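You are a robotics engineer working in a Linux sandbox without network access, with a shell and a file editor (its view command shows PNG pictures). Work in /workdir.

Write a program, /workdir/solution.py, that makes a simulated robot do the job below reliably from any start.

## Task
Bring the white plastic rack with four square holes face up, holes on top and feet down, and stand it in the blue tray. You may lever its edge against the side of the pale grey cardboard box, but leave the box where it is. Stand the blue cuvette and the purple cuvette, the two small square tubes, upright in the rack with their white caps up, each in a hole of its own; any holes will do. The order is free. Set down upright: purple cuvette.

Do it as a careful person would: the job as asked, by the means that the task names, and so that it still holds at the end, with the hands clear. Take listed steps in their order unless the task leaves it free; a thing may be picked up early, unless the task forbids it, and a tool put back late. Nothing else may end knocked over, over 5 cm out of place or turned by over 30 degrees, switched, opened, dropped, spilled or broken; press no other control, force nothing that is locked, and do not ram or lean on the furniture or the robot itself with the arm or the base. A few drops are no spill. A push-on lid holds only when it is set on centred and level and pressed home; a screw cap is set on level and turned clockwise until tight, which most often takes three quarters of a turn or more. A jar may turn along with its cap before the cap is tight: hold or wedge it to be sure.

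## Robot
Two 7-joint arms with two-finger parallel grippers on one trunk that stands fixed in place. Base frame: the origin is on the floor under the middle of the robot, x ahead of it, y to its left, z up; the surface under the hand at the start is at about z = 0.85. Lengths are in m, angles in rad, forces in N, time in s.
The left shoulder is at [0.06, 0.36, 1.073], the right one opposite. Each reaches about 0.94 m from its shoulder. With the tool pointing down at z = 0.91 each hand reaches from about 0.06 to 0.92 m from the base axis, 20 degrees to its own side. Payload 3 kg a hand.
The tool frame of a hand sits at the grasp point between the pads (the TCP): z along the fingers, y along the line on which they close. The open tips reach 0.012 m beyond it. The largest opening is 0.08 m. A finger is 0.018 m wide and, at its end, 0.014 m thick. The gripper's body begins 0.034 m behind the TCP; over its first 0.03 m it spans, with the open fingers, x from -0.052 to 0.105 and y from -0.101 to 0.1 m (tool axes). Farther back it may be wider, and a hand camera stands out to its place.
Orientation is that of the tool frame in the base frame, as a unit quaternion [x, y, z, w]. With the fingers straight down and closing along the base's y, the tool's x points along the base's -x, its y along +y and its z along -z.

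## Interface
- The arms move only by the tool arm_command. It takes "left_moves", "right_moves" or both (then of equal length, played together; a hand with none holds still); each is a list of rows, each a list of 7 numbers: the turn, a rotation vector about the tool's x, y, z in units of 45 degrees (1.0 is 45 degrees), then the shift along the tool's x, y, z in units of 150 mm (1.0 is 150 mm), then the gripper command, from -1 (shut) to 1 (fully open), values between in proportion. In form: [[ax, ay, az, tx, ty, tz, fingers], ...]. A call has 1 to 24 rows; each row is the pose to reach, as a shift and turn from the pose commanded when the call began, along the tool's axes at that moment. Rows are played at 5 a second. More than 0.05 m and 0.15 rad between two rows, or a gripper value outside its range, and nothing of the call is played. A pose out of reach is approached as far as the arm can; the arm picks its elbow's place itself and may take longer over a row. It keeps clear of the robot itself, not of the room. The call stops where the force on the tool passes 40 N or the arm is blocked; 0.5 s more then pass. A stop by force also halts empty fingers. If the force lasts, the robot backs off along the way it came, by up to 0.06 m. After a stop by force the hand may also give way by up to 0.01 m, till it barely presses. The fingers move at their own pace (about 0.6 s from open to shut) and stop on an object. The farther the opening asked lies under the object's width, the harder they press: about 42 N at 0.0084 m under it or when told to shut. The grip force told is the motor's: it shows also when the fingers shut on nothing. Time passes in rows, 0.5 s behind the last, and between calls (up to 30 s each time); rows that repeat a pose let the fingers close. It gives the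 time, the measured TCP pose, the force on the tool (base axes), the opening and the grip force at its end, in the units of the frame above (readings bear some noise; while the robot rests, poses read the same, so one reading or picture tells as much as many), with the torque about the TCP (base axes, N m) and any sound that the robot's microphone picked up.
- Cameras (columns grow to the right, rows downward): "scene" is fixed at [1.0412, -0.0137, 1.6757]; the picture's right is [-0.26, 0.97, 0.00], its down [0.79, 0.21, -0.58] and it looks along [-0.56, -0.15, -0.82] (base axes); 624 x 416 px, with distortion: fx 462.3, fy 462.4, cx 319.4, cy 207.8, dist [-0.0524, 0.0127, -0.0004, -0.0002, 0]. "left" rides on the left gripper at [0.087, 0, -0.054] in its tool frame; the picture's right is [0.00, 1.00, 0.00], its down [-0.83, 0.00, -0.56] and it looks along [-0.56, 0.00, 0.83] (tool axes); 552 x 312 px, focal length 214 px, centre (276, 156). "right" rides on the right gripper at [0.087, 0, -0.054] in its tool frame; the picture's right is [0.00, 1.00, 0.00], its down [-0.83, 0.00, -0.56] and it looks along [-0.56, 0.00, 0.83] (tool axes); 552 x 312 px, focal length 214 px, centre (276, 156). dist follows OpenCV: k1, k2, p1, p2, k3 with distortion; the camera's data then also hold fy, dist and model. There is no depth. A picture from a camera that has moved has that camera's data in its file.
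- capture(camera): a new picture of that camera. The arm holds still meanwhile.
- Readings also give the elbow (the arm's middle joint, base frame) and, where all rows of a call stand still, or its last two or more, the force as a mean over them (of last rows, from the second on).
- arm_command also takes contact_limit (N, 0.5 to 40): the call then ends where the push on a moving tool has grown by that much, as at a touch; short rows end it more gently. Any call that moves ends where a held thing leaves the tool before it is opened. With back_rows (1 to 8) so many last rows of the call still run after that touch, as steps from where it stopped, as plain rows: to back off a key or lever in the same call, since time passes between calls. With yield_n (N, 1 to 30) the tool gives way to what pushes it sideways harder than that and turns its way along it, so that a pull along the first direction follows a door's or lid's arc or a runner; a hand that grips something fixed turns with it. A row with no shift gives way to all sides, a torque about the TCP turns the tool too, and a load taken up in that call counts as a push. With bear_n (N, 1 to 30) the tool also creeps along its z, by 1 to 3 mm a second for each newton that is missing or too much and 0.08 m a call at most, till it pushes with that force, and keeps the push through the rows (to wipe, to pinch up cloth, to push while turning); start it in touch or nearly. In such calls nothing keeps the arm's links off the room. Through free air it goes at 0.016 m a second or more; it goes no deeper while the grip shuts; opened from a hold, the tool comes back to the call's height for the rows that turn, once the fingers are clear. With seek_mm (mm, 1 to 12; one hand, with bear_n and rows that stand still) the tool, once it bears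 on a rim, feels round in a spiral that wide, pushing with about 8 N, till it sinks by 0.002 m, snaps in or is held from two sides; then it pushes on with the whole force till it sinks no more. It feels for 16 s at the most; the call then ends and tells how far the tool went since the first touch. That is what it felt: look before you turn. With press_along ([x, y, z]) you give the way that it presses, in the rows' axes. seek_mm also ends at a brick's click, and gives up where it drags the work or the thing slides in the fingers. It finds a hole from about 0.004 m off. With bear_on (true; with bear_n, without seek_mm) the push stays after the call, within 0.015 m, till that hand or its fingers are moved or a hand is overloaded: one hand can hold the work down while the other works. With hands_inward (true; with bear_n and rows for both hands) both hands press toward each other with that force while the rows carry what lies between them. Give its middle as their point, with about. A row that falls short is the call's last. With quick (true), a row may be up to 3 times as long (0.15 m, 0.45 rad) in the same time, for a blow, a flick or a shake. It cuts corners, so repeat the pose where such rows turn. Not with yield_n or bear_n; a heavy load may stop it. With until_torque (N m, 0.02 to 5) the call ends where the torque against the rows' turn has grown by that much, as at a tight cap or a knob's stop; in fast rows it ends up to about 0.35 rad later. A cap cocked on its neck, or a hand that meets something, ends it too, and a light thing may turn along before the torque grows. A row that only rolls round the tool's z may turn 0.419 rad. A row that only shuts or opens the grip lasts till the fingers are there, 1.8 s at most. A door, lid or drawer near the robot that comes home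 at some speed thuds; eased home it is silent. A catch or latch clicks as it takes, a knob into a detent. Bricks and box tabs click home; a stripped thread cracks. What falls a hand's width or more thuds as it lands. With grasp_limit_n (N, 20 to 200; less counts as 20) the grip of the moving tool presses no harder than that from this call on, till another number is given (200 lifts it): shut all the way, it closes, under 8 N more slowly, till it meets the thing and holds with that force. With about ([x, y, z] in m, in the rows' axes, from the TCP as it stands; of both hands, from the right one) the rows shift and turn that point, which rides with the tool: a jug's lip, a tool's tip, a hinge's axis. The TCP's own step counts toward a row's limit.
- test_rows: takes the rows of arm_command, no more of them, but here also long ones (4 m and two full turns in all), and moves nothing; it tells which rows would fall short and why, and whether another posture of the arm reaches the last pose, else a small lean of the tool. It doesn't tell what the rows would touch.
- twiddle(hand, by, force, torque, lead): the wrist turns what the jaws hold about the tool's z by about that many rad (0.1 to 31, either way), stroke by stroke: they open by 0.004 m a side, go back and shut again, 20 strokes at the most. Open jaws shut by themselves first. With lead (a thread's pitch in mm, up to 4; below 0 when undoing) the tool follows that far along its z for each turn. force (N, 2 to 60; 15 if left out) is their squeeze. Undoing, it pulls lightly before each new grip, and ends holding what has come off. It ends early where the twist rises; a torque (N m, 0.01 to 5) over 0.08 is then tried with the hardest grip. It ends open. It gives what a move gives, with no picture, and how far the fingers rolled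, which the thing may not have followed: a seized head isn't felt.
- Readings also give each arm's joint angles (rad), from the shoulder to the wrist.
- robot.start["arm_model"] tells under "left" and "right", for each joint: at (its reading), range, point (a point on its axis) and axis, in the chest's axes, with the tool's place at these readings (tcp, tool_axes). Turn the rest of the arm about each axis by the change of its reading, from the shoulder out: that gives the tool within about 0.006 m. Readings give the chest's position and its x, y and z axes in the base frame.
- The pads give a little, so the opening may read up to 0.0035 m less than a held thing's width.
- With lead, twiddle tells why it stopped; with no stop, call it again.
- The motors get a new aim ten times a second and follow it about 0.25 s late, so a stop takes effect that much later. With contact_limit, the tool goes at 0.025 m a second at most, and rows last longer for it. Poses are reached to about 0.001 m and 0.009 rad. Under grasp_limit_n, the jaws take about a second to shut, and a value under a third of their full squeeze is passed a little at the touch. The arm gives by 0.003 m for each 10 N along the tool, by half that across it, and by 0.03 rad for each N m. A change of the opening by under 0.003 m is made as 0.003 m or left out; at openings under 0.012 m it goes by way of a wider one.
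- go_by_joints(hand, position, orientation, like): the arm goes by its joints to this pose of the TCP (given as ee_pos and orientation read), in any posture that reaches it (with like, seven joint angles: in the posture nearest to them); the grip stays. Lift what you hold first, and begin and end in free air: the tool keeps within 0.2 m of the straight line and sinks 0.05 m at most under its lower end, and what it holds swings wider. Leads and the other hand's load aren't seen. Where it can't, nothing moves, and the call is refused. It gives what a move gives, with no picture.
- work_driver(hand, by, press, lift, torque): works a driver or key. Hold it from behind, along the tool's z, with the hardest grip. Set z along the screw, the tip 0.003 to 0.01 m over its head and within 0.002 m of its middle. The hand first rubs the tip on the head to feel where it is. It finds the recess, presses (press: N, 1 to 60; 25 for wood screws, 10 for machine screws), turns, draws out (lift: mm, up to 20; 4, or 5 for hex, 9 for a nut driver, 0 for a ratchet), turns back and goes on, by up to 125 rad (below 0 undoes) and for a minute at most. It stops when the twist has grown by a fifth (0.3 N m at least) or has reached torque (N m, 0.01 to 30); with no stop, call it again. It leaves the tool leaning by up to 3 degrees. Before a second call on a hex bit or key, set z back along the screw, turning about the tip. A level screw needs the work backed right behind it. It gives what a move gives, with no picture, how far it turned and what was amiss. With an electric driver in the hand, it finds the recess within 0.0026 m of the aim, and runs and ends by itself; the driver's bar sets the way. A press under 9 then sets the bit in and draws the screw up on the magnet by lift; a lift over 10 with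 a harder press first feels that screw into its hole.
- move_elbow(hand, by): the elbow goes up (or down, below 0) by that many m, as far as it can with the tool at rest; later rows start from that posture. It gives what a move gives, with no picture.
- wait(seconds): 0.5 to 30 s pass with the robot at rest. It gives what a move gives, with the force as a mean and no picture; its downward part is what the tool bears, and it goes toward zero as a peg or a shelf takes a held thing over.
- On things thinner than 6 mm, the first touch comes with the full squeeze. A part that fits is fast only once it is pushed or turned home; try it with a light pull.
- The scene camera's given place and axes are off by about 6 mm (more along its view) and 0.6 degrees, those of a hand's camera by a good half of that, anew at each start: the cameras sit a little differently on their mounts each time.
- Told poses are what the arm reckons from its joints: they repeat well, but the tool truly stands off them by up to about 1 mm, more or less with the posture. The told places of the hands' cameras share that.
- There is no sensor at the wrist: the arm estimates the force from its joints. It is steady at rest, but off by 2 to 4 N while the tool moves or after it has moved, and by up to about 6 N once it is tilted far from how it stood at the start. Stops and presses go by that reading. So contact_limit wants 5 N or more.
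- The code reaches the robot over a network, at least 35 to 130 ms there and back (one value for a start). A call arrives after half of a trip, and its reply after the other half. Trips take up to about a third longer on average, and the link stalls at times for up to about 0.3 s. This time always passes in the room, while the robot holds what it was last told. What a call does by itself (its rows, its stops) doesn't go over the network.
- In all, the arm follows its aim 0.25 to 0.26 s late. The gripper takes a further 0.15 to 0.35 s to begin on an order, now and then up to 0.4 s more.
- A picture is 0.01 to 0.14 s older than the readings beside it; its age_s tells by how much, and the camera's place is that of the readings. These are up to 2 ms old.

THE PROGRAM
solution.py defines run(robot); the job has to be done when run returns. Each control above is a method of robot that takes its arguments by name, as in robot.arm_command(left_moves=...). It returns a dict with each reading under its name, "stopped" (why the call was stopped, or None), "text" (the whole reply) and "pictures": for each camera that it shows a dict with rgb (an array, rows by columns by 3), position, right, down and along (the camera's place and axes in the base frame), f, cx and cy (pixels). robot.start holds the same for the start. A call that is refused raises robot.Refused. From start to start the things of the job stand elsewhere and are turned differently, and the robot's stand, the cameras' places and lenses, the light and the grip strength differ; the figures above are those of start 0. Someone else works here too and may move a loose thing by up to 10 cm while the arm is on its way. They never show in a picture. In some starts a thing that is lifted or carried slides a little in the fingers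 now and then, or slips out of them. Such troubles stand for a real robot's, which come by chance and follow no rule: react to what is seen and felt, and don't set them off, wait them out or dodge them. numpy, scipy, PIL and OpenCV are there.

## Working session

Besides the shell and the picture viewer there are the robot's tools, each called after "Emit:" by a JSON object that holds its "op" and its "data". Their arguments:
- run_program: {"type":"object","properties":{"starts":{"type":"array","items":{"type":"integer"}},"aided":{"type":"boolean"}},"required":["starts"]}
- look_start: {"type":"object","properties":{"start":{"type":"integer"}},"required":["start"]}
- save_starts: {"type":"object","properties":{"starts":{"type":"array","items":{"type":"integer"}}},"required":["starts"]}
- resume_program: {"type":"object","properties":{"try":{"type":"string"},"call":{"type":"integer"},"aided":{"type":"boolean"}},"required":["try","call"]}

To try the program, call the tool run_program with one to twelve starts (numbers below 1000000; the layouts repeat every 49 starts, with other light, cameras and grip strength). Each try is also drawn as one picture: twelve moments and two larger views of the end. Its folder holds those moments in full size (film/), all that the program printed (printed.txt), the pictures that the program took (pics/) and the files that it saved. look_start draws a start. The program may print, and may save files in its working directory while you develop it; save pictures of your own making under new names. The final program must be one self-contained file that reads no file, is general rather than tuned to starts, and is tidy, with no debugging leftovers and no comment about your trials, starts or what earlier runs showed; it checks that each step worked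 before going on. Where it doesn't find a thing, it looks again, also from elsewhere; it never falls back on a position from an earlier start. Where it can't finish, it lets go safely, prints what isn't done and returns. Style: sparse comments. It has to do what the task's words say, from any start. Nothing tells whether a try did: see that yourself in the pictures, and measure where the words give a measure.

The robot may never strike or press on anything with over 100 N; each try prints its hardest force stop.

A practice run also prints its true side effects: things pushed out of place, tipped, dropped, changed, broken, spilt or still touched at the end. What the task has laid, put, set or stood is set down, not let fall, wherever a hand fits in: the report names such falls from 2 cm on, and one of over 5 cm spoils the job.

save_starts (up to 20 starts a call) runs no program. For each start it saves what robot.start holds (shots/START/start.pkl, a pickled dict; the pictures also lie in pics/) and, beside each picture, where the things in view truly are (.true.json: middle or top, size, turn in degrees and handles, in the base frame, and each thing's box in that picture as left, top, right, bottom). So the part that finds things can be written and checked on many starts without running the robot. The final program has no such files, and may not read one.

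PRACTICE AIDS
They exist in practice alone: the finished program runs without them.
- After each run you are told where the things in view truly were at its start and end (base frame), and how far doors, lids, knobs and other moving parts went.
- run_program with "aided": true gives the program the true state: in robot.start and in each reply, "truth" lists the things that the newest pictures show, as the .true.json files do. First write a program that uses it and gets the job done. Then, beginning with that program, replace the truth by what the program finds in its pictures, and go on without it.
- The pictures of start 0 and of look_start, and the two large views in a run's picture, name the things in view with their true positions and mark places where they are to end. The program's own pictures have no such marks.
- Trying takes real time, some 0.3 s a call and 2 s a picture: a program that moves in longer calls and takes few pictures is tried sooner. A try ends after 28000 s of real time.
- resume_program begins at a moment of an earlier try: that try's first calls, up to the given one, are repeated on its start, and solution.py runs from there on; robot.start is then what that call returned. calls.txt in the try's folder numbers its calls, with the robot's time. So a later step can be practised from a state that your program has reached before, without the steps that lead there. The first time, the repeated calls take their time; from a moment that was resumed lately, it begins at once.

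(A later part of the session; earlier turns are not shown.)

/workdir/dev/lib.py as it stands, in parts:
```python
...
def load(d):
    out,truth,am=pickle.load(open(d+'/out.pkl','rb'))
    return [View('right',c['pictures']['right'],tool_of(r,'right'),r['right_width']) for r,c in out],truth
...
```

Emit:
{"op": "run_program", "data": {"starts": [196,200,204,208,212,216,220,224,228,232,236,240]}}

```text
start 196: the program ran to its end; ended at 246 s after 175 calls; force stops 0; side effects: none; picture: runs/040_start196/film.png
truly, at the start (base frame, m): cuvette rack middle [0.698, -0.2, 0.923], turned 180.0 degrees; coupon tray top [0.657, -0.015, 0.854], turned 175.0 degrees; blue cuvette middle [0.51, -0.124, 0.856], turned -180.0 degrees; purple cuvette middle [0.53, -0.244, 0.856], turned -180.0 degrees; prism spectrometer telescope middle [0.731, 0.29, 1.041], turned to 0.0 degrees (shut 0.0, open 70.0); blue specimen tray middle [0.657, -0.015, 0.858], turned 175.0 degrees; spectrometer cover middle [0.855, 0.297, 0.997], its own corners [[1.054, 0.551, 0.906], [0.666, 0.385, 0.854], [0.567, 0.115, 0.85], [1.15, 0.215, 0.85]], 42% lying open; box of spare lamps middle [0.8, -0.2, 0.91], turned -90.0 degrees
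truly, at the end (base frame, m): cuvette rack middle [0.659, -0.014, 0.864], turned -5.0 degrees; coupon tray top [0.657, -0.015, 0.854], turned 175.0 degrees; blue cuvette middle [0.608, -0.009, 0.883], turned 85.0 degrees; purple cuvette middle [0.674, -0.016, 0.883], turned 85.0 degrees
truly, parts that move: prism spectrometer telescope turns from 0 (shut) to 70 (open) degrees: 0 at the start, 0 to 0 on the way, 0 at the end
Done: the rack stands in the tray with both cuvettes in it.

start 200: the program ran to its end; ended at 245 s after 166 calls; force stops 0; side effects: none; picture: runs/040_start200/film.png
truly, at the start (base frame, m): cuvette rack middle [0.698, -0.2, 0.923], turned 180.0 degrees; coupon tray top [0.618, 0.017, 0.854], turned 1.0 degrees; blue cuvette middle [0.51, -0.124, 0.856], turned -180.0 degrees; purple cuvette middle [0.53, -0.244, 0.856], turned -180.0 degrees; prism spectrometer telescope middle [0.731, 0.29, 1.041], turned to 0.0 degrees (shut 0.0, open 70.0); blue specimen tray middle [0.618, 0.017, 0.858], turned 1.0 degrees; spectrometer cover middle [0.855, 0.297, 0.997], its own corners [[1.054, 0.551, 0.906], [0.666, 0.385, 0.854], [0.567, 0.115, 0.85], [1.15, 0.215, 0.85]], 42% lying open; box of spare lamps middle [0.8, -0.2, 0.91], turned -90.0 degrees
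truly, at the end (base frame, m): cuvette rack middle [0.603, 0.002, 0.864], turned -179.0 degrees; coupon tray top [0.618, 0.017, 0.854], turned 1.0 degrees; blue cuvette middle [0.552, 0.002, 0.883], turned 91.0 degrees; purple cuvette middle [0.653, 0.002, 0.883], turned 91.0 degrees
truly, parts that move: prism spectrometer telescope turns from 0 (shut) to 70 (open) degrees: 0 at the start, 0 to 0 on the way, 0 at the end
Done: the rack stands in the tray with both cuvettes in it.

start 204: the program ran to its end; ended at 251 s after 188 calls; force stops 1, the hardest at 40 N; side effects: none; picture: runs/040_start204/film.png
truly, at the start (base frame, m): cuvette rack middle [0.698, -0.25, 0.923], turned 180.0 degrees; coupon tray top [0.68, -0.05, 0.854], turned 167.0 degrees; blue cuvette middle [0.51, -0.174, 0.856], turned -180.0 degrees; purple cuvette middle [0.53, -0.294, 0.856], turned -180.0 degrees; prism spectrometer telescope middle [0.731, 0.24, 1.041], turned to 0.0 degrees (shut 0.0, open 70.0); spectrometer cover middle [0.855, 0.247, 0.997], its own corners [[1.054, 0.501, 0.906], [0.666, 0.335, 0.854], [0.567, 0.065, 0.85], [1.15, 0.165, 0.85]], 42% lying open; blue specimen tray middle [0.68, -0.05, 0.858], turned 167.0 degrees
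truly, at the end (base frame, m): cuvette rack middle [0.681, -0.05, 0.864], turned -13.0 degrees; coupon tray top [0.68, -0.05, 0.854], turned 167.0 degrees; blue cuvette middle [0.697, -0.053, 0.883], turned 77.0 degrees; purple cuvette middle [0.632, -0.038, 0.883], turned 76.0 degrees
truly, parts that move: prism spectrometer telescope turns from 0 (shut) to 70 (open) degrees: 0 at the start, 0 to 0 on the way, 0 at the end
Setback: the purple has left the fingers
Done: the rack stands in the tray with both cuvettes in it.

start 208: the program ran to its end; ended at 310 s after 200 calls; force stops 0; side effects: none; picture: runs/040_start208/film.png
truly, at the start (base frame, m): cuvette rack middle [0.694, -0.243, 0.922], turned 180.0 degrees; coupon tray top [0.522, -0.035, 0.854], turned -168.0 degrees; blue cuvette middle [0.51, -0.174, 0.856], turned -180.0 degrees; purple cuvette middle [0.53, -0.294, 0.856], turned -180.0 degrees; blue specimen tray middle [0.522, -0.035, 0.858], turned -168.0 degrees; prism spectrometer telescope middle [0.731, 0.24, 1.041], turned to 0.0 degrees (shut 0.0, open 70.0); spectrometer cover middle [0.855, 0.247, 0.997], its own corners [[1.055, 0.501, 0.906], [0.666, 0.335, 0.854], [0.567, 0.065, 0.85], [1.15, 0.165, 0.85]], 42% lying open; box of spare lamps middle [0.801, -0.25, 0.91], turned -90.0 degrees
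truly, at the end (base frame, m): cuvette rack middle [0.507, -0.038, 0.864], turned -169.0 degrees; coupon tray top [0.522, -0.035, 0.854], turned -168.0 degrees; blue cuvette middle [0.489, -0.041, 0.883], turned -169.0 degrees; purple cuvette middle [0.557, -0.027, 0.883], turned 102.0 degrees
truly, parts that move: prism spectrometer telescope turns from 0 (shut) to 70 (open) degrees: 0 at the start, 0 to 0 on the way, 0 at the end
Setback: the blue is not seen where it was
Setback: the purple has left the fingers
Done: the rack stands in the tray with both cuvettes in it.

start 212: the program ran to its end; ended at 420 s after 313 calls; force stops 0; side effects: none; picture: runs/040_start212/film.png
truly, at the start (base frame, m): cuvette rack middle [0.748, -0.2, 0.923], turned 180.0 degrees; coupon tray top [0.819, -0.002, 0.854], turned 9.0 degrees; blue cuvette middle [0.56, -0.124, 0.856], turned -180.0 degrees; purple cuvette middle [0.58, -0.244, 0.856], turned -180.0 degrees; box of spare lamps middle [0.85, -0.2, 0.91], turned -90.0 degrees
truly, at the end (base frame, m): cuvette rack middle [0.804, 0.011, 0.864], turned 9.0 degrees; coupon tray top [0.819, -0.002, 0.854], turned 9.0 degrees; blue cuvette middle [0.754, 0.003, 0.883], turned 99.0 degrees; purple cuvette middle [0.787, 0.008, 0.883], turned -170.0 degrees; cream dust cover middle [0.172, -0.684, 0.919], its own corners [[0.414, -0.49, 0.845], [-0.073, -0.497, 0.839], [-0.038, -0.911, 0.868], [0.38, -0.896, 0.85]], 54% lying open
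truly, parts that move: prism spectrometer telescope turns from 0 (shut) to 70 (open) degrees: 0 at the start, 0 to 0 on the way, 0 at the end; corner counter second cupboard door turns from 0 (shut) to 105 (open) degrees: 0 at the start, 0 to 0 on the way, 0 at the end
Setback: the purple has left the fingers
Setback: the purple has left the fingers
Setback: the purple has left the fingers
Done: the rack stands in the tray with both cuvettes in it.

start 216: the program ran to its end; ended at 258 s after 176 calls; force stops 0; side effects: none; picture: runs/040_start216/film.png
truly, at the start (base frame, m): cuvette rack middle [0.698, -0.25, 0.923], turned 180.0 degrees; coupon tray top [0.597, -0.034, 0.854], turned 173.0 degrees; blue cuvette middle [0.51, -0.174, 0.856], turned -180.0 degrees; purple cuvette middle [0.53, -0.294, 0.856], turned -180.0 degrees; blue specimen tray middle [0.597, -0.034, 0.858], turned 173.0 degrees
truly, at the end (base frame, m): cuvette rack middle [0.596, -0.034, 0.864], turned 174.0 degrees; coupon tray top [0.597, -0.034, 0.854], turned 173.0 degrees; blue cuvette middle [0.58, -0.032, 0.883], turned 174.0 degrees; purple cuvette middle [0.646, -0.039, 0.883], turned 84.0 degrees
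truly, parts that move: prism spectrometer telescope turns from 0 (shut) to 70 (open) degrees: 0 at the start, 0 to 0 on the way, 0 at the end; corner counter second cupboard door turns from 0 (shut) to 105 (open) degrees: 0 at the start, 0 to 0 on the way, 0 at the end
Done: the rack stands in the tray with both cuvettes in it.

start 220: the program ran to its end; ended at 211 s after 160 calls; force stops 0; side effects: none; picture: runs/040_start220/film.png
truly, at the start (base frame, m): cuvette rack middle [0.748, -0.2, 0.923], turned 180.0 degrees; coupon tray top [0.548, 0.024, 0.854], turned -2.0 degrees; blue cuvette middle [0.56, -0.124, 0.856], turned -180.0 degrees; purple cuvette middle [0.58, -0.244, 0.856], turned -180.0 degrees; prism spectrometer telescope middle [0.781, 0.29, 1.041], turned to 0.0 degrees (shut 0.0, open 70.0); blue specimen tray middle [0.548, 0.024, 0.858], turned -2.0 degrees; spectrometer cover middle [0.905, 0.297, 0.997], its own corners [[1.104, 0.551, 0.906], [0.716, 0.385, 0.854], [0.617, 0.115, 0.85], [1.2, 0.215, 0.85]], 42% lying open
truly, at the end (base frame, m): cuvette rack middle [0.547, 0.009, 0.864], turned 178.0 degrees; coupon tray top [0.548, 0.024, 0.854], turned -2.0 degrees; blue cuvette middle [0.599, 0.007, 0.883], turned 178.0 degrees; purple cuvette middle [0.53, 0.009, 0.883], turned -92.0 degrees; cream dust cover middle [0.172, -0.684, 0.919], its own corners [[0.414, -0.49, 0.845], [-0.073, -0.497, 0.839], [-0.038, -0.911, 0.868], [0.38, -0.896, 0.85]], 54% lying open
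truly, parts that move: prism spectrometer telescope turns from 0 (shut) to 70 (open) degrees: 0 at the start, 0 to 0 on the way, 0 at the end
Done: the rack stands in the tray with both cuvettes in it.

start 224: the program ran to its end; ended at 258 s after 169 calls; force stops 0; side effects: none; picture: runs/040_start224/film.png
truly, at the start (base frame, m): cuvette rack middle [0.698, -0.2, 0.923], turned 180.0 degrees; coupon tray top [0.599, 0.006, 0.854], turned 175.0 degrees; blue cuvette middle [0.51, -0.124, 0.856], turned -180.0 degrees; purple cuvette middle [0.53, -0.244, 0.856], turned -180.0 degrees; prism spectrometer telescope middle [0.731, 0.29, 1.041], turned to 0.0 degrees (shut 0.0, open 70.0); blue specimen tray middle [0.599, 0.006, 0.858], turned 175.0 degrees; box of spare lamps middle [0.8, -0.2, 0.91], turned -90.0 degrees; spectrometer cover middle [0.855, 0.297, 0.997], its own corners [[1.054, 0.551, 0.906], [0.666, 0.385, 0.854], [0.567, 0.115, 0.85], [1.15, 0.215, 0.85]], 42% lying open
truly, at the end (base frame, m): cuvette rack middle [0.599, 0.007, 0.864], turned 175.0 degrees; coupon tray top [0.599, 0.006, 0.854], turned 175.0 degrees; blue cuvette middle [0.549, 0.011, 0.883], turned 176.0 degrees; purple cuvette middle [0.615, 0.006, 0.883], turned 86.0 degrees
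truly, parts that move: prism spectrometer telescope turns from 0 (shut) to 70 (open) degrees: 0 at the start, 0 to 0 on the way, 0 at the end
Done: the rack stands in the tray with both cuvettes in it.

start 228: the program ran to its end; ended at 286 s after 195 calls; force stops 0; side effects: none; picture: runs/040_start228/film.png
truly, at the start (base frame, m): cuvette rack middle [0.698, -0.2, 0.923], turned 180.0 degrees; coupon tray top [0.8, 0.013, 0.854], turned 176.0 degrees; blue cuvette middle [0.51, -0.124, 0.856], turned -180.0 degrees; purple cuvette middle [0.53, -0.244, 0.856], turned -180.0 degrees; prism spectrometer telescope middle [0.731, 0.29, 1.041], turned to 0.0 degrees (shut 0.0, open 70.0); spectrometer cover middle [0.855, 0.297, 0.997], its own corners [[1.054, 0.551, 0.906], [0.666, 0.385, 0.854], [0.567, 0.115, 0.85], [1.15, 0.215, 0.85]], 42% lying open; box of spare lamps middle [0.8, -0.2, 0.91], turned -90.0 degrees; blue specimen tray middle [0.8, 0.013, 0.858], turned 176.0 degrees
truly, at the end (base frame, m): cuvette rack middle [0.801, 0.014, 0.864], turned -4.0 degrees; coupon tray top [0.8, 0.013, 0.854], turned 176.0 degrees; blue cuvette middle [0.751, 0.017, 0.883], turned 86.0 degrees; purple cuvette middle [0.784, 0.016, 0.883], turned 86.0 degrees
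truly, parts that move: prism spectrometer telescope turns from 0 (shut) to 70 (open) degrees: 0 at the start, 0 to 0 on the way, 0 at the end
Done: the rack stands in the tray with both cuvettes in it.

start 232: the program ran to its end; ended at 253 s after 170 calls; force stops 0; side effects: none; picture: runs/040_start232/film.png
truly, at the start (base frame, m): cuvette rack middle [0.644, -0.193, 0.922], turned 180.0 degrees; coupon tray top [0.546, 0.013, 0.854], turned -168.0 degrees; blue cuvette middle [0.46, -0.124, 0.856], turned -180.0 degrees; purple cuvette middle [0.48, -0.244, 0.856], turned -180.0 degrees; prism spectrometer telescope middle [0.681, 0.29, 1.041], turned to 0.0 degrees (shut 0.0, open 70.0); spectrometer cover middle [0.805, 0.297, 0.997], its own corners [[1.005, 0.551, 0.906], [0.616, 0.385, 0.854], [0.517, 0.115, 0.85], [1.1, 0.215, 0.85]], 42% lying open; blue specimen tray middle [0.546, 0.013, 0.858], turned -168.0 degrees; prism spectrometer middle [0.918, 0.305, 0.99], turned -180.0 degrees; box of spare lamps middle [0.751, -0.2, 0.91], turned -90.0 degrees
truly, at the end (base frame, m): cuvette rack middle [0.551, -0.001, 0.864], turned -168.0 degrees; coupon tray top [0.546, 0.013, 0.854], turned -168.0 degrees; blue cuvette middle [0.499, -0.011, 0.883], turned 102.0 degrees; purple cuvette middle [0.567, 0.002, 0.883], turned 102.0 degrees; prism spectrometer telescope middle [0.681, 0.29, 1.041], turned to 0.0 degrees (shut 0.0, open 70.0)
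truly, parts that move: prism spectrometer telescope turns from 0 (shut) to 70 (open) degrees: 0 at the start, 0 to 0 on the way, 0 at the end
Done: the rack stands in the tray with both cuvettes in it.

start 236: the program ran to its end; ended at 240 s after 163 calls; force stops 0; side effects: none; picture: runs/040_start236/film.png
truly, at the start (base frame, m): cuvette rack middle [0.698, -0.25, 0.923], turned 180.0 degrees; coupon tray top [0.65, -0.032, 0.854], turned -174.0 degrees; blue cuvette middle [0.51, -0.174, 0.856], turned -180.0 degrees; purple cuvette middle [0.53, -0.294, 0.856], turned -180.0 degrees; blue specimen tray middle [0.65, -0.032, 0.858], turned -174.0 degrees
truly, at the end (base frame, m): cuvette rack middle [0.651, -0.031, 0.864], turned 7.0 degrees; coupon tray top [0.65, -0.032, 0.854], turned -174.0 degrees; blue cuvette middle [0.702, -0.024, 0.883], turned 98.0 degrees; purple cuvette middle [0.602, -0.037, 0.883], turned 7.0 degrees
truly, parts that move: prism spectrometer telescope turns from 0 (shut) to 70 (open) degrees: 0 at the start, 0 to 0 on the way, 0 at the end; corner counter second cupboard door turns from 0 (shut) to 105 (open) degrees: 0 at the start, 0 to 0 on the way, 0 at the end
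Done: the rack stands in the tray with both cuvettes in it.

start 240: the program ran to its end; ended at 255 s after 174 calls; force stops 0; side effects: none; picture: runs/040_start240/film.png
truly, at the start (base frame, m): cuvette rack middle [0.698, -0.2, 0.923], turned 180.0 degrees; coupon tray top [0.639, -0.03, 0.854], turned -92.0 degrees; blue cuvette middle [0.51, -0.124, 0.856], turned -180.0 degrees; purple cuvette middle [0.53, -0.244, 0.856], turned -180.0 degrees; prism spectrometer telescope middle [0.731, 0.29, 1.041], turned to 0.0 degrees (shut 0.0, open 70.0); blue specimen tray middle [0.639, -0.03, 0.858], turned -92.0 degrees; spectrometer cover middle [0.855, 0.297, 0.997], its own corners [[1.054, 0.551, 0.906], [0.666, 0.385, 0.854], [0.567, 0.115, 0.85], [1.15, 0.215, 0.85]], 42% lying open
truly, at the end (base frame, m): cuvette rack middle [0.64, -0.03, 0.864], turned -92.0 degrees; coupon tray top [0.639, -0.03, 0.854], turned -92.0 degrees; blue cuvette middle [0.639, -0.081, 0.883], turned 88.0 degrees; purple cuvette middle [0.642, 0.021, 0.883], turned -2.0 degrees
truly, parts that move: prism spectrometer telescope turns from 0 (shut) to 70 (open) degrees: 0 at the start, 0 to 0 on the way, 0 at the end
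Done: the rack stands in the tray with both cuvettes in it.
```

```bash
cd /workdir && md5sum solution.py dev/final_v2.py runs/040_start240/solution.py && cat > dev/ends2.py <<'EOF'
import sys, glob, json, numpy as np
from PIL import Image, ImageDraw
RACK = {196:(.659,-.014),200:(.603,.002),204:(.681,-.05),208:(.507,-.038),212:(.804,.011),216:(.596,-.034),220:(.547,.009),224:(.599,.007),228:(.801,.014),232:(.551,-.001),236:(.651,-.031),240:(.64,-.03)}
def tile(d, n):
    best = None
    for f in sorted(glob.glob(d + '/pics/*_right.json'))[-3:]:
        c = json.load(open(f)); im = Image.open(f[:-4] + 'png').convert('RGB')
        if n in RACK:
            v = np.array([*RACK[n], .875]) - c['position']; z = v @ c['along']
            u, w, r = c['cx'] + c['f'] * (v @ c['right']) / z, c['cy'] + c['f'] * (v @ c['down']) / z, c['f'] * .13 / z
        else: u, w, r = 276, 140, 170
        box = (int(u - r), int(w - .72 * r), int(u + r), int(w + .72 * r))
        if best is None or r > best[0]: best = (r, im.crop(box).resize((360, 260), Image.LANCZOS))
    ImageDraw.Draw(best[1]).text((4, 4), str(n), fill='yellow'); return best[1]
ds = sorted(glob.glob('runs/%s_*' % sys.argv[1])); W = Image.new('RGB', (1440, 780))
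for i, d in enumerate(ds): W.paste(tile(d, int(d.split('start')[1])), (360 * (i % 4), 260 * (i // 4)))
W.save('dev/ends_%s.png' % sys.argv[1])
EOF
python3 dev/ends2.py 040; python3 dev/ends2.py 031; for d in runs/031_* runs/040_*; do grep -H Setback $d/printed.txt | sed 's#runs/##;s#/printed.txt:Setback:##'; done
```

```text
c31869d52e3e2b1dcf3d91604e88e616  solution.py
c31869d52e3e2b1dcf3d91604e88e616  dev/final_v2.py
c31869d52e3e2b1dcf3d91604e88e616  runs/040_start240/solution.py
031_start146 the fingers did not close squarely on the purple
031_start147 the rack has left the fingers
031_start147 the blue is not seen where it was
031_start147 the purple has left the fingers
031_start160 no place for the rack is in reach
031_start160 the purple is not seen where it was
031_start163 the purple has left the fingers
031_start163 the purple is not seen where it was
031_start170 the cuvettes have not been seen in the rack
031_start173 the blue is not seen where it was
031_start181 the purple is not seen where it was
031_start181 the purple is not seen where it was
031_start185 the blue is not seen where it was
031_start188 the blue has left the fingers
040_start204 the purple has left the fingers
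040_start208 the blue is not seen where it was
040_start208 the purple has left the fingers
040_start212 the purple has left the fingers
040_start212 the purple has left the fingers
040_start212 the purple has left the fingers
```

View /workdir/dev/ends_040.png

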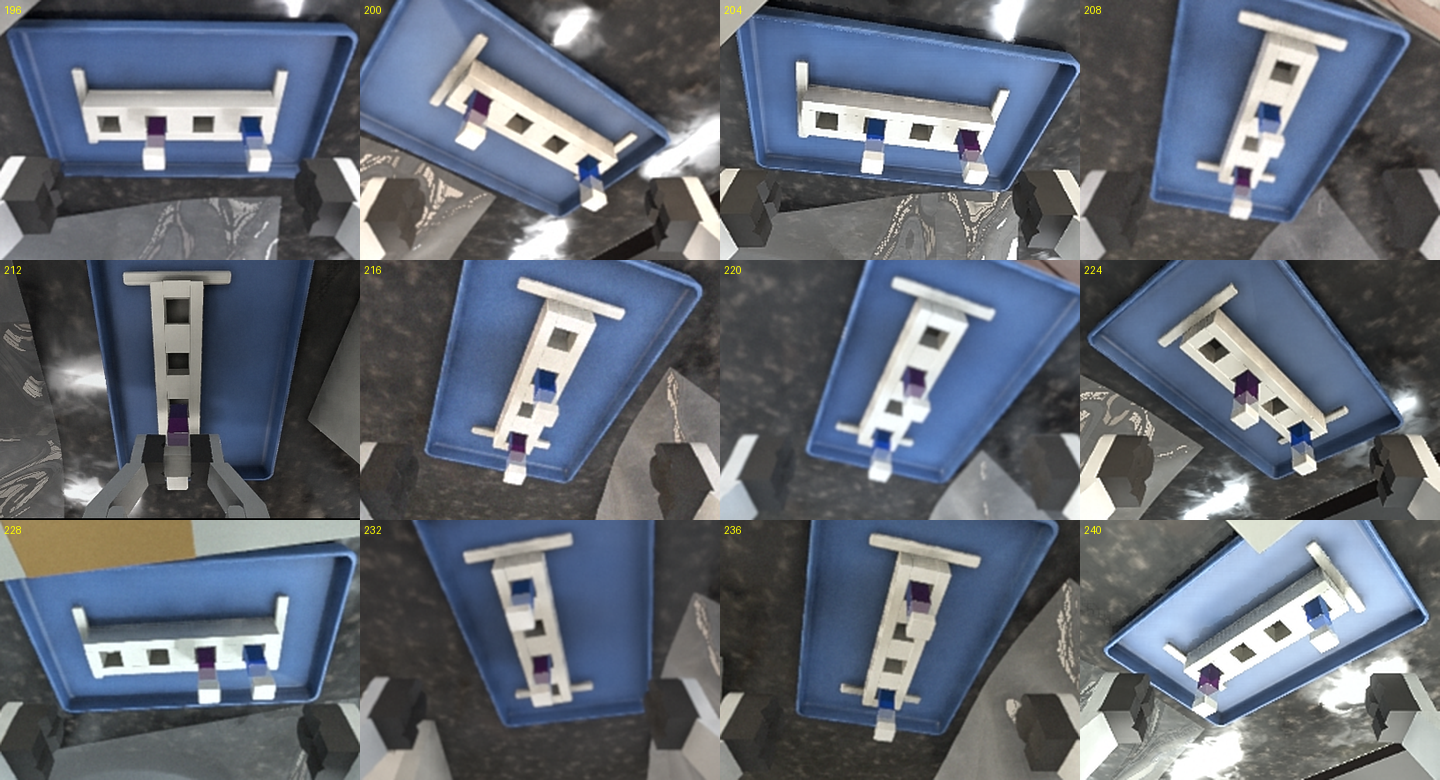

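View /workdir/dev/ends_031.png

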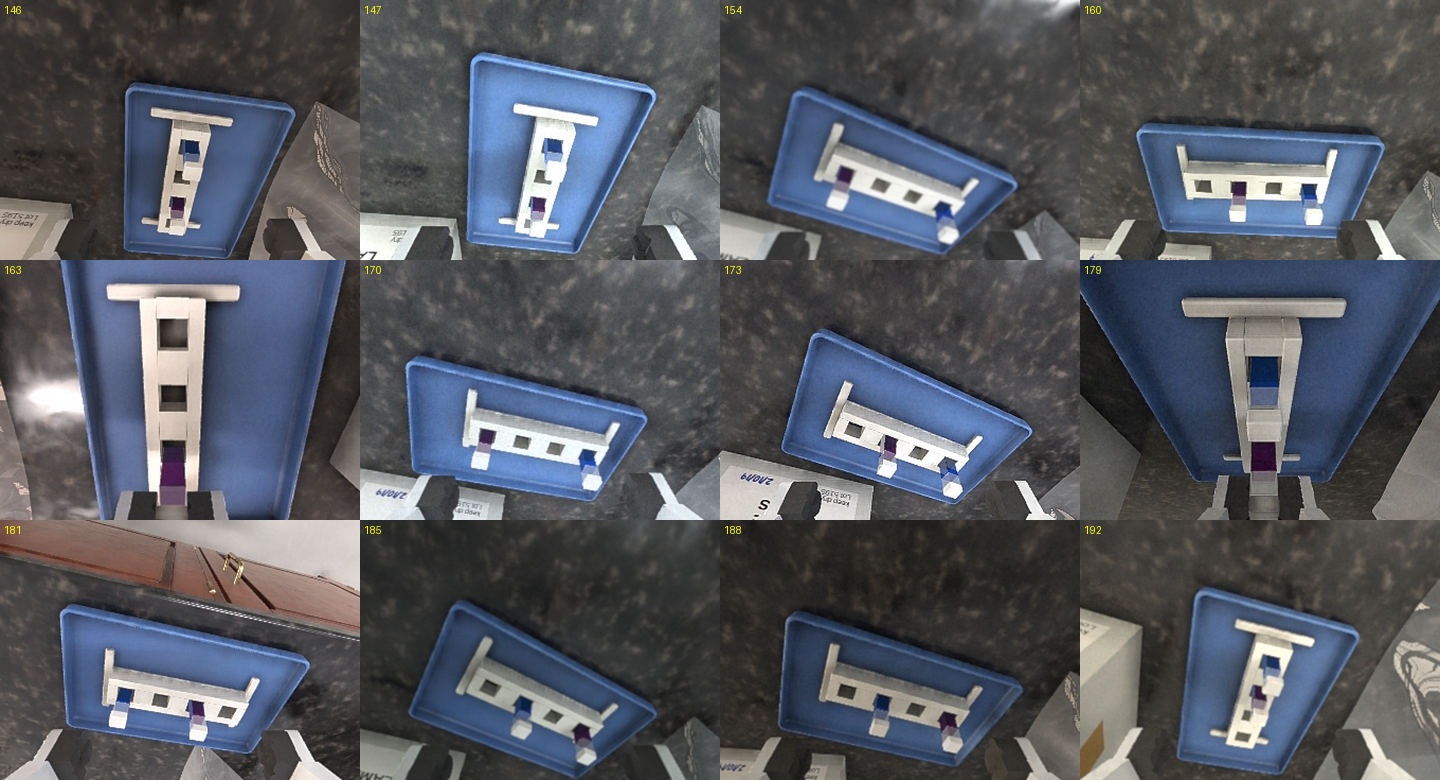

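```bash
cd /workdir && python3 -c "
import glob
from PIL import Image, ImageDraw
W=Image.new('RGB',(1656,624))
for i,d in enumerate(['031_start163','031_start179','040_start212']):
    for j,f in enumerate(sorted(glob.glob('runs/%s/pics/*_right.png'%d))[-2:]):
        im=Image.open(f).convert('RGB'); ImageDraw.Draw(im).text((4,4),d,fill='yellow'); W.paste(im,(552*i,312*j))
W.save('dev/ends_rest.png')
"; sed -n 1,400p runs/040_start204/calls.txt | awk '{d=$2-p; p=$2; printf "%s:%s%.1f ", $1, substr($4,1,1), d}' | fold -w 200
```

```text
1:a1.4 2:t0.1 3:a3.9 4:t0.1 5:a1.9 6:c0.1 7:t0.1 8:a2.0 9:c0.0 10:t0.1 11:a4.2 12:a0.7 13:c0.1 14:t0.1 15:a2.8 16:c0.1 17:t5.7 18:a2.6 19:c0.0 20:t0.2 21:a3.5 22:c0.1 23:t0.5 24:a3.2 25:c0.1 26:a0.8 2
7:a2.7 28:a0.8 29:a0.7 30:a1.8 31:a1.5 32:c0.1 33:t1.5 34:a3.6 35:a4.2 36:a3.4 37:c0.0 38:a3.1 39:a0.8 40:a0.7 41:c0.1 42:a2.8 43:a1.3 44:a0.8 45:a1.7 46:a1.6 47:c0.0 48:t0.4 49:a3.2 50:a1.1 51:c0.1 5
2:a3.0 53:a0.7 54:a1.8 55:a1.5 56:c0.1 57:t0.2 58:a4.3 59:a2.3 60:c0.1 61:a1.2 62:c0.0 63:a5.2 64:a1.7 65:a0.8 66:a2.2 67:a1.5 68:c0.0 69:t0.4 70:a2.8 71:c0.1 72:a3.0 73:a0.7 74:a0.8 75:a1.7 76:a1.6 7
7:c0.1 78:t0.8 79:a3.0 80:c0.0 81:a2.2 82:a0.8 83:c0.0 84:a0.8 85:a0.7 86:a5.0 87:a1.7 88:a0.8 89:a1.9 90:a1.6 91:t0.1 92:a3.6 93:a1.9 94:c0.1 95:t0.1 96:a2.4 97:c0.0 98:t0.1 99:a3.1 100:c0.1 101:t0.4
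 102:a3.7 103:a1.6 104:c0.0 105:a1.0 106:a2.8 107:a1.9 108:a1.6 109:c0.0 110:t0.2 111:a2.9 112:m1.2 113:a2.7 114:a2.4 115:c0.0 116:a1.2 117:a0.8 118:a0.7 119:c0.1 120:a1.9 121:a1.6 122:a0.9 123:t0.1 1
24:a4.2 125:a1.3 126:c0.1 127:t0.1 128:a2.4 129:c0.0 130:t0.1 131:a2.4 132:c0.1 133:t0.8 134:a2.1 135:a2.4 136:g5.2 137:t0.3 138:a3.2 139:a0.8 140:c0.0 141:a0.9 142:a2.7 143:a0.7 144:a0.8 145:a1.3 146
:a1.8 147:a1.5 148:c0.1 149:t0.1 150:a3.4 151:c0.0 152:a2.2 153:a0.8 154:a0.7 155:c0.1 156:a0.8 157:a0.7 158:a1.8 159:a0.7 160:a0.8 161:c0.0 162:a1.1 163:a0.7 164:a1.9 165:a0.8 166:a0.7 167:a0.8 168:a
0.7 169:c0.1 170:a1.0 171:a0.8 172:a4.9 173:a1.6 174:a0.7 175:a1.9 176:a1.6 177:t0.1 178:a2.0 179:c0.0 180:t0.1 181:a3.2 182:c0.0 183:t0.1 184:a2.4 185:c0.0 186:t0.3 187:a2.7 188:a2.5 
```

View /workdir/dev/ends_rest.png

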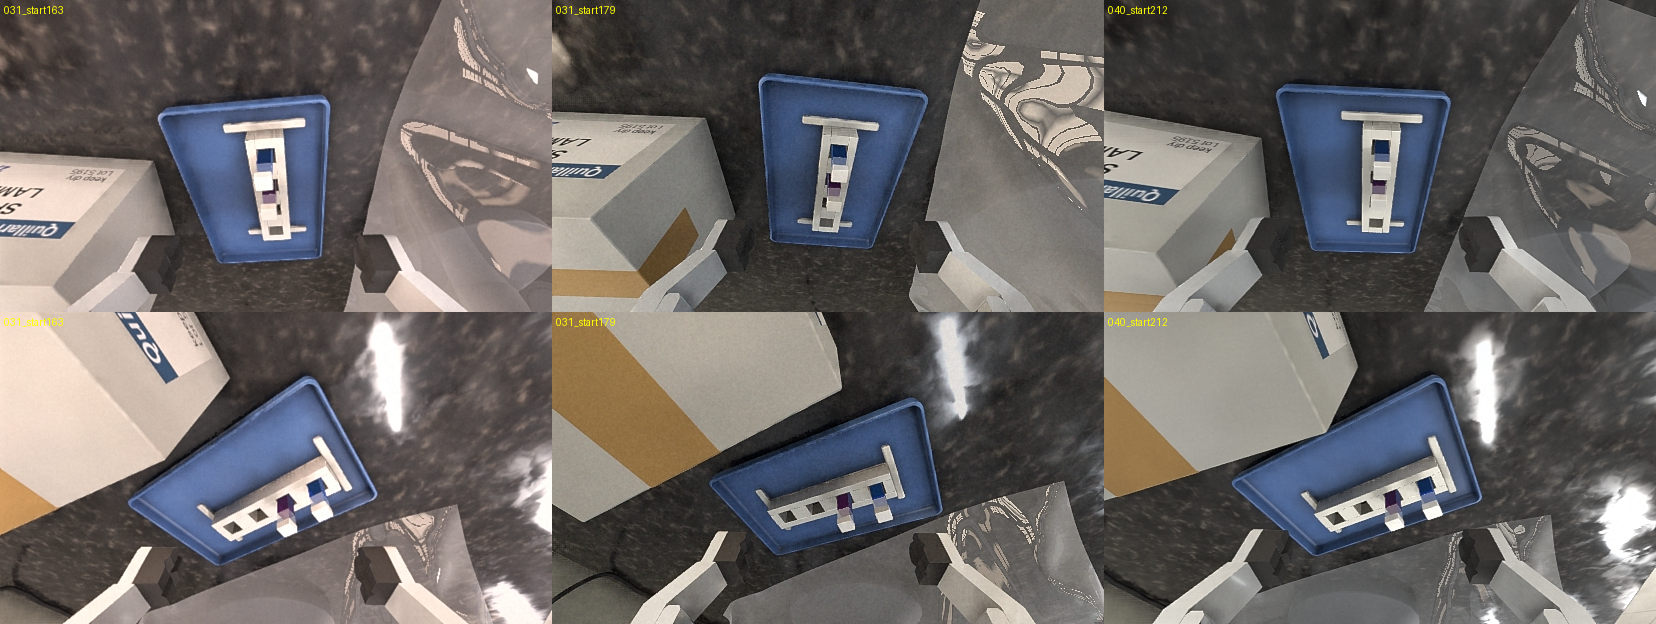

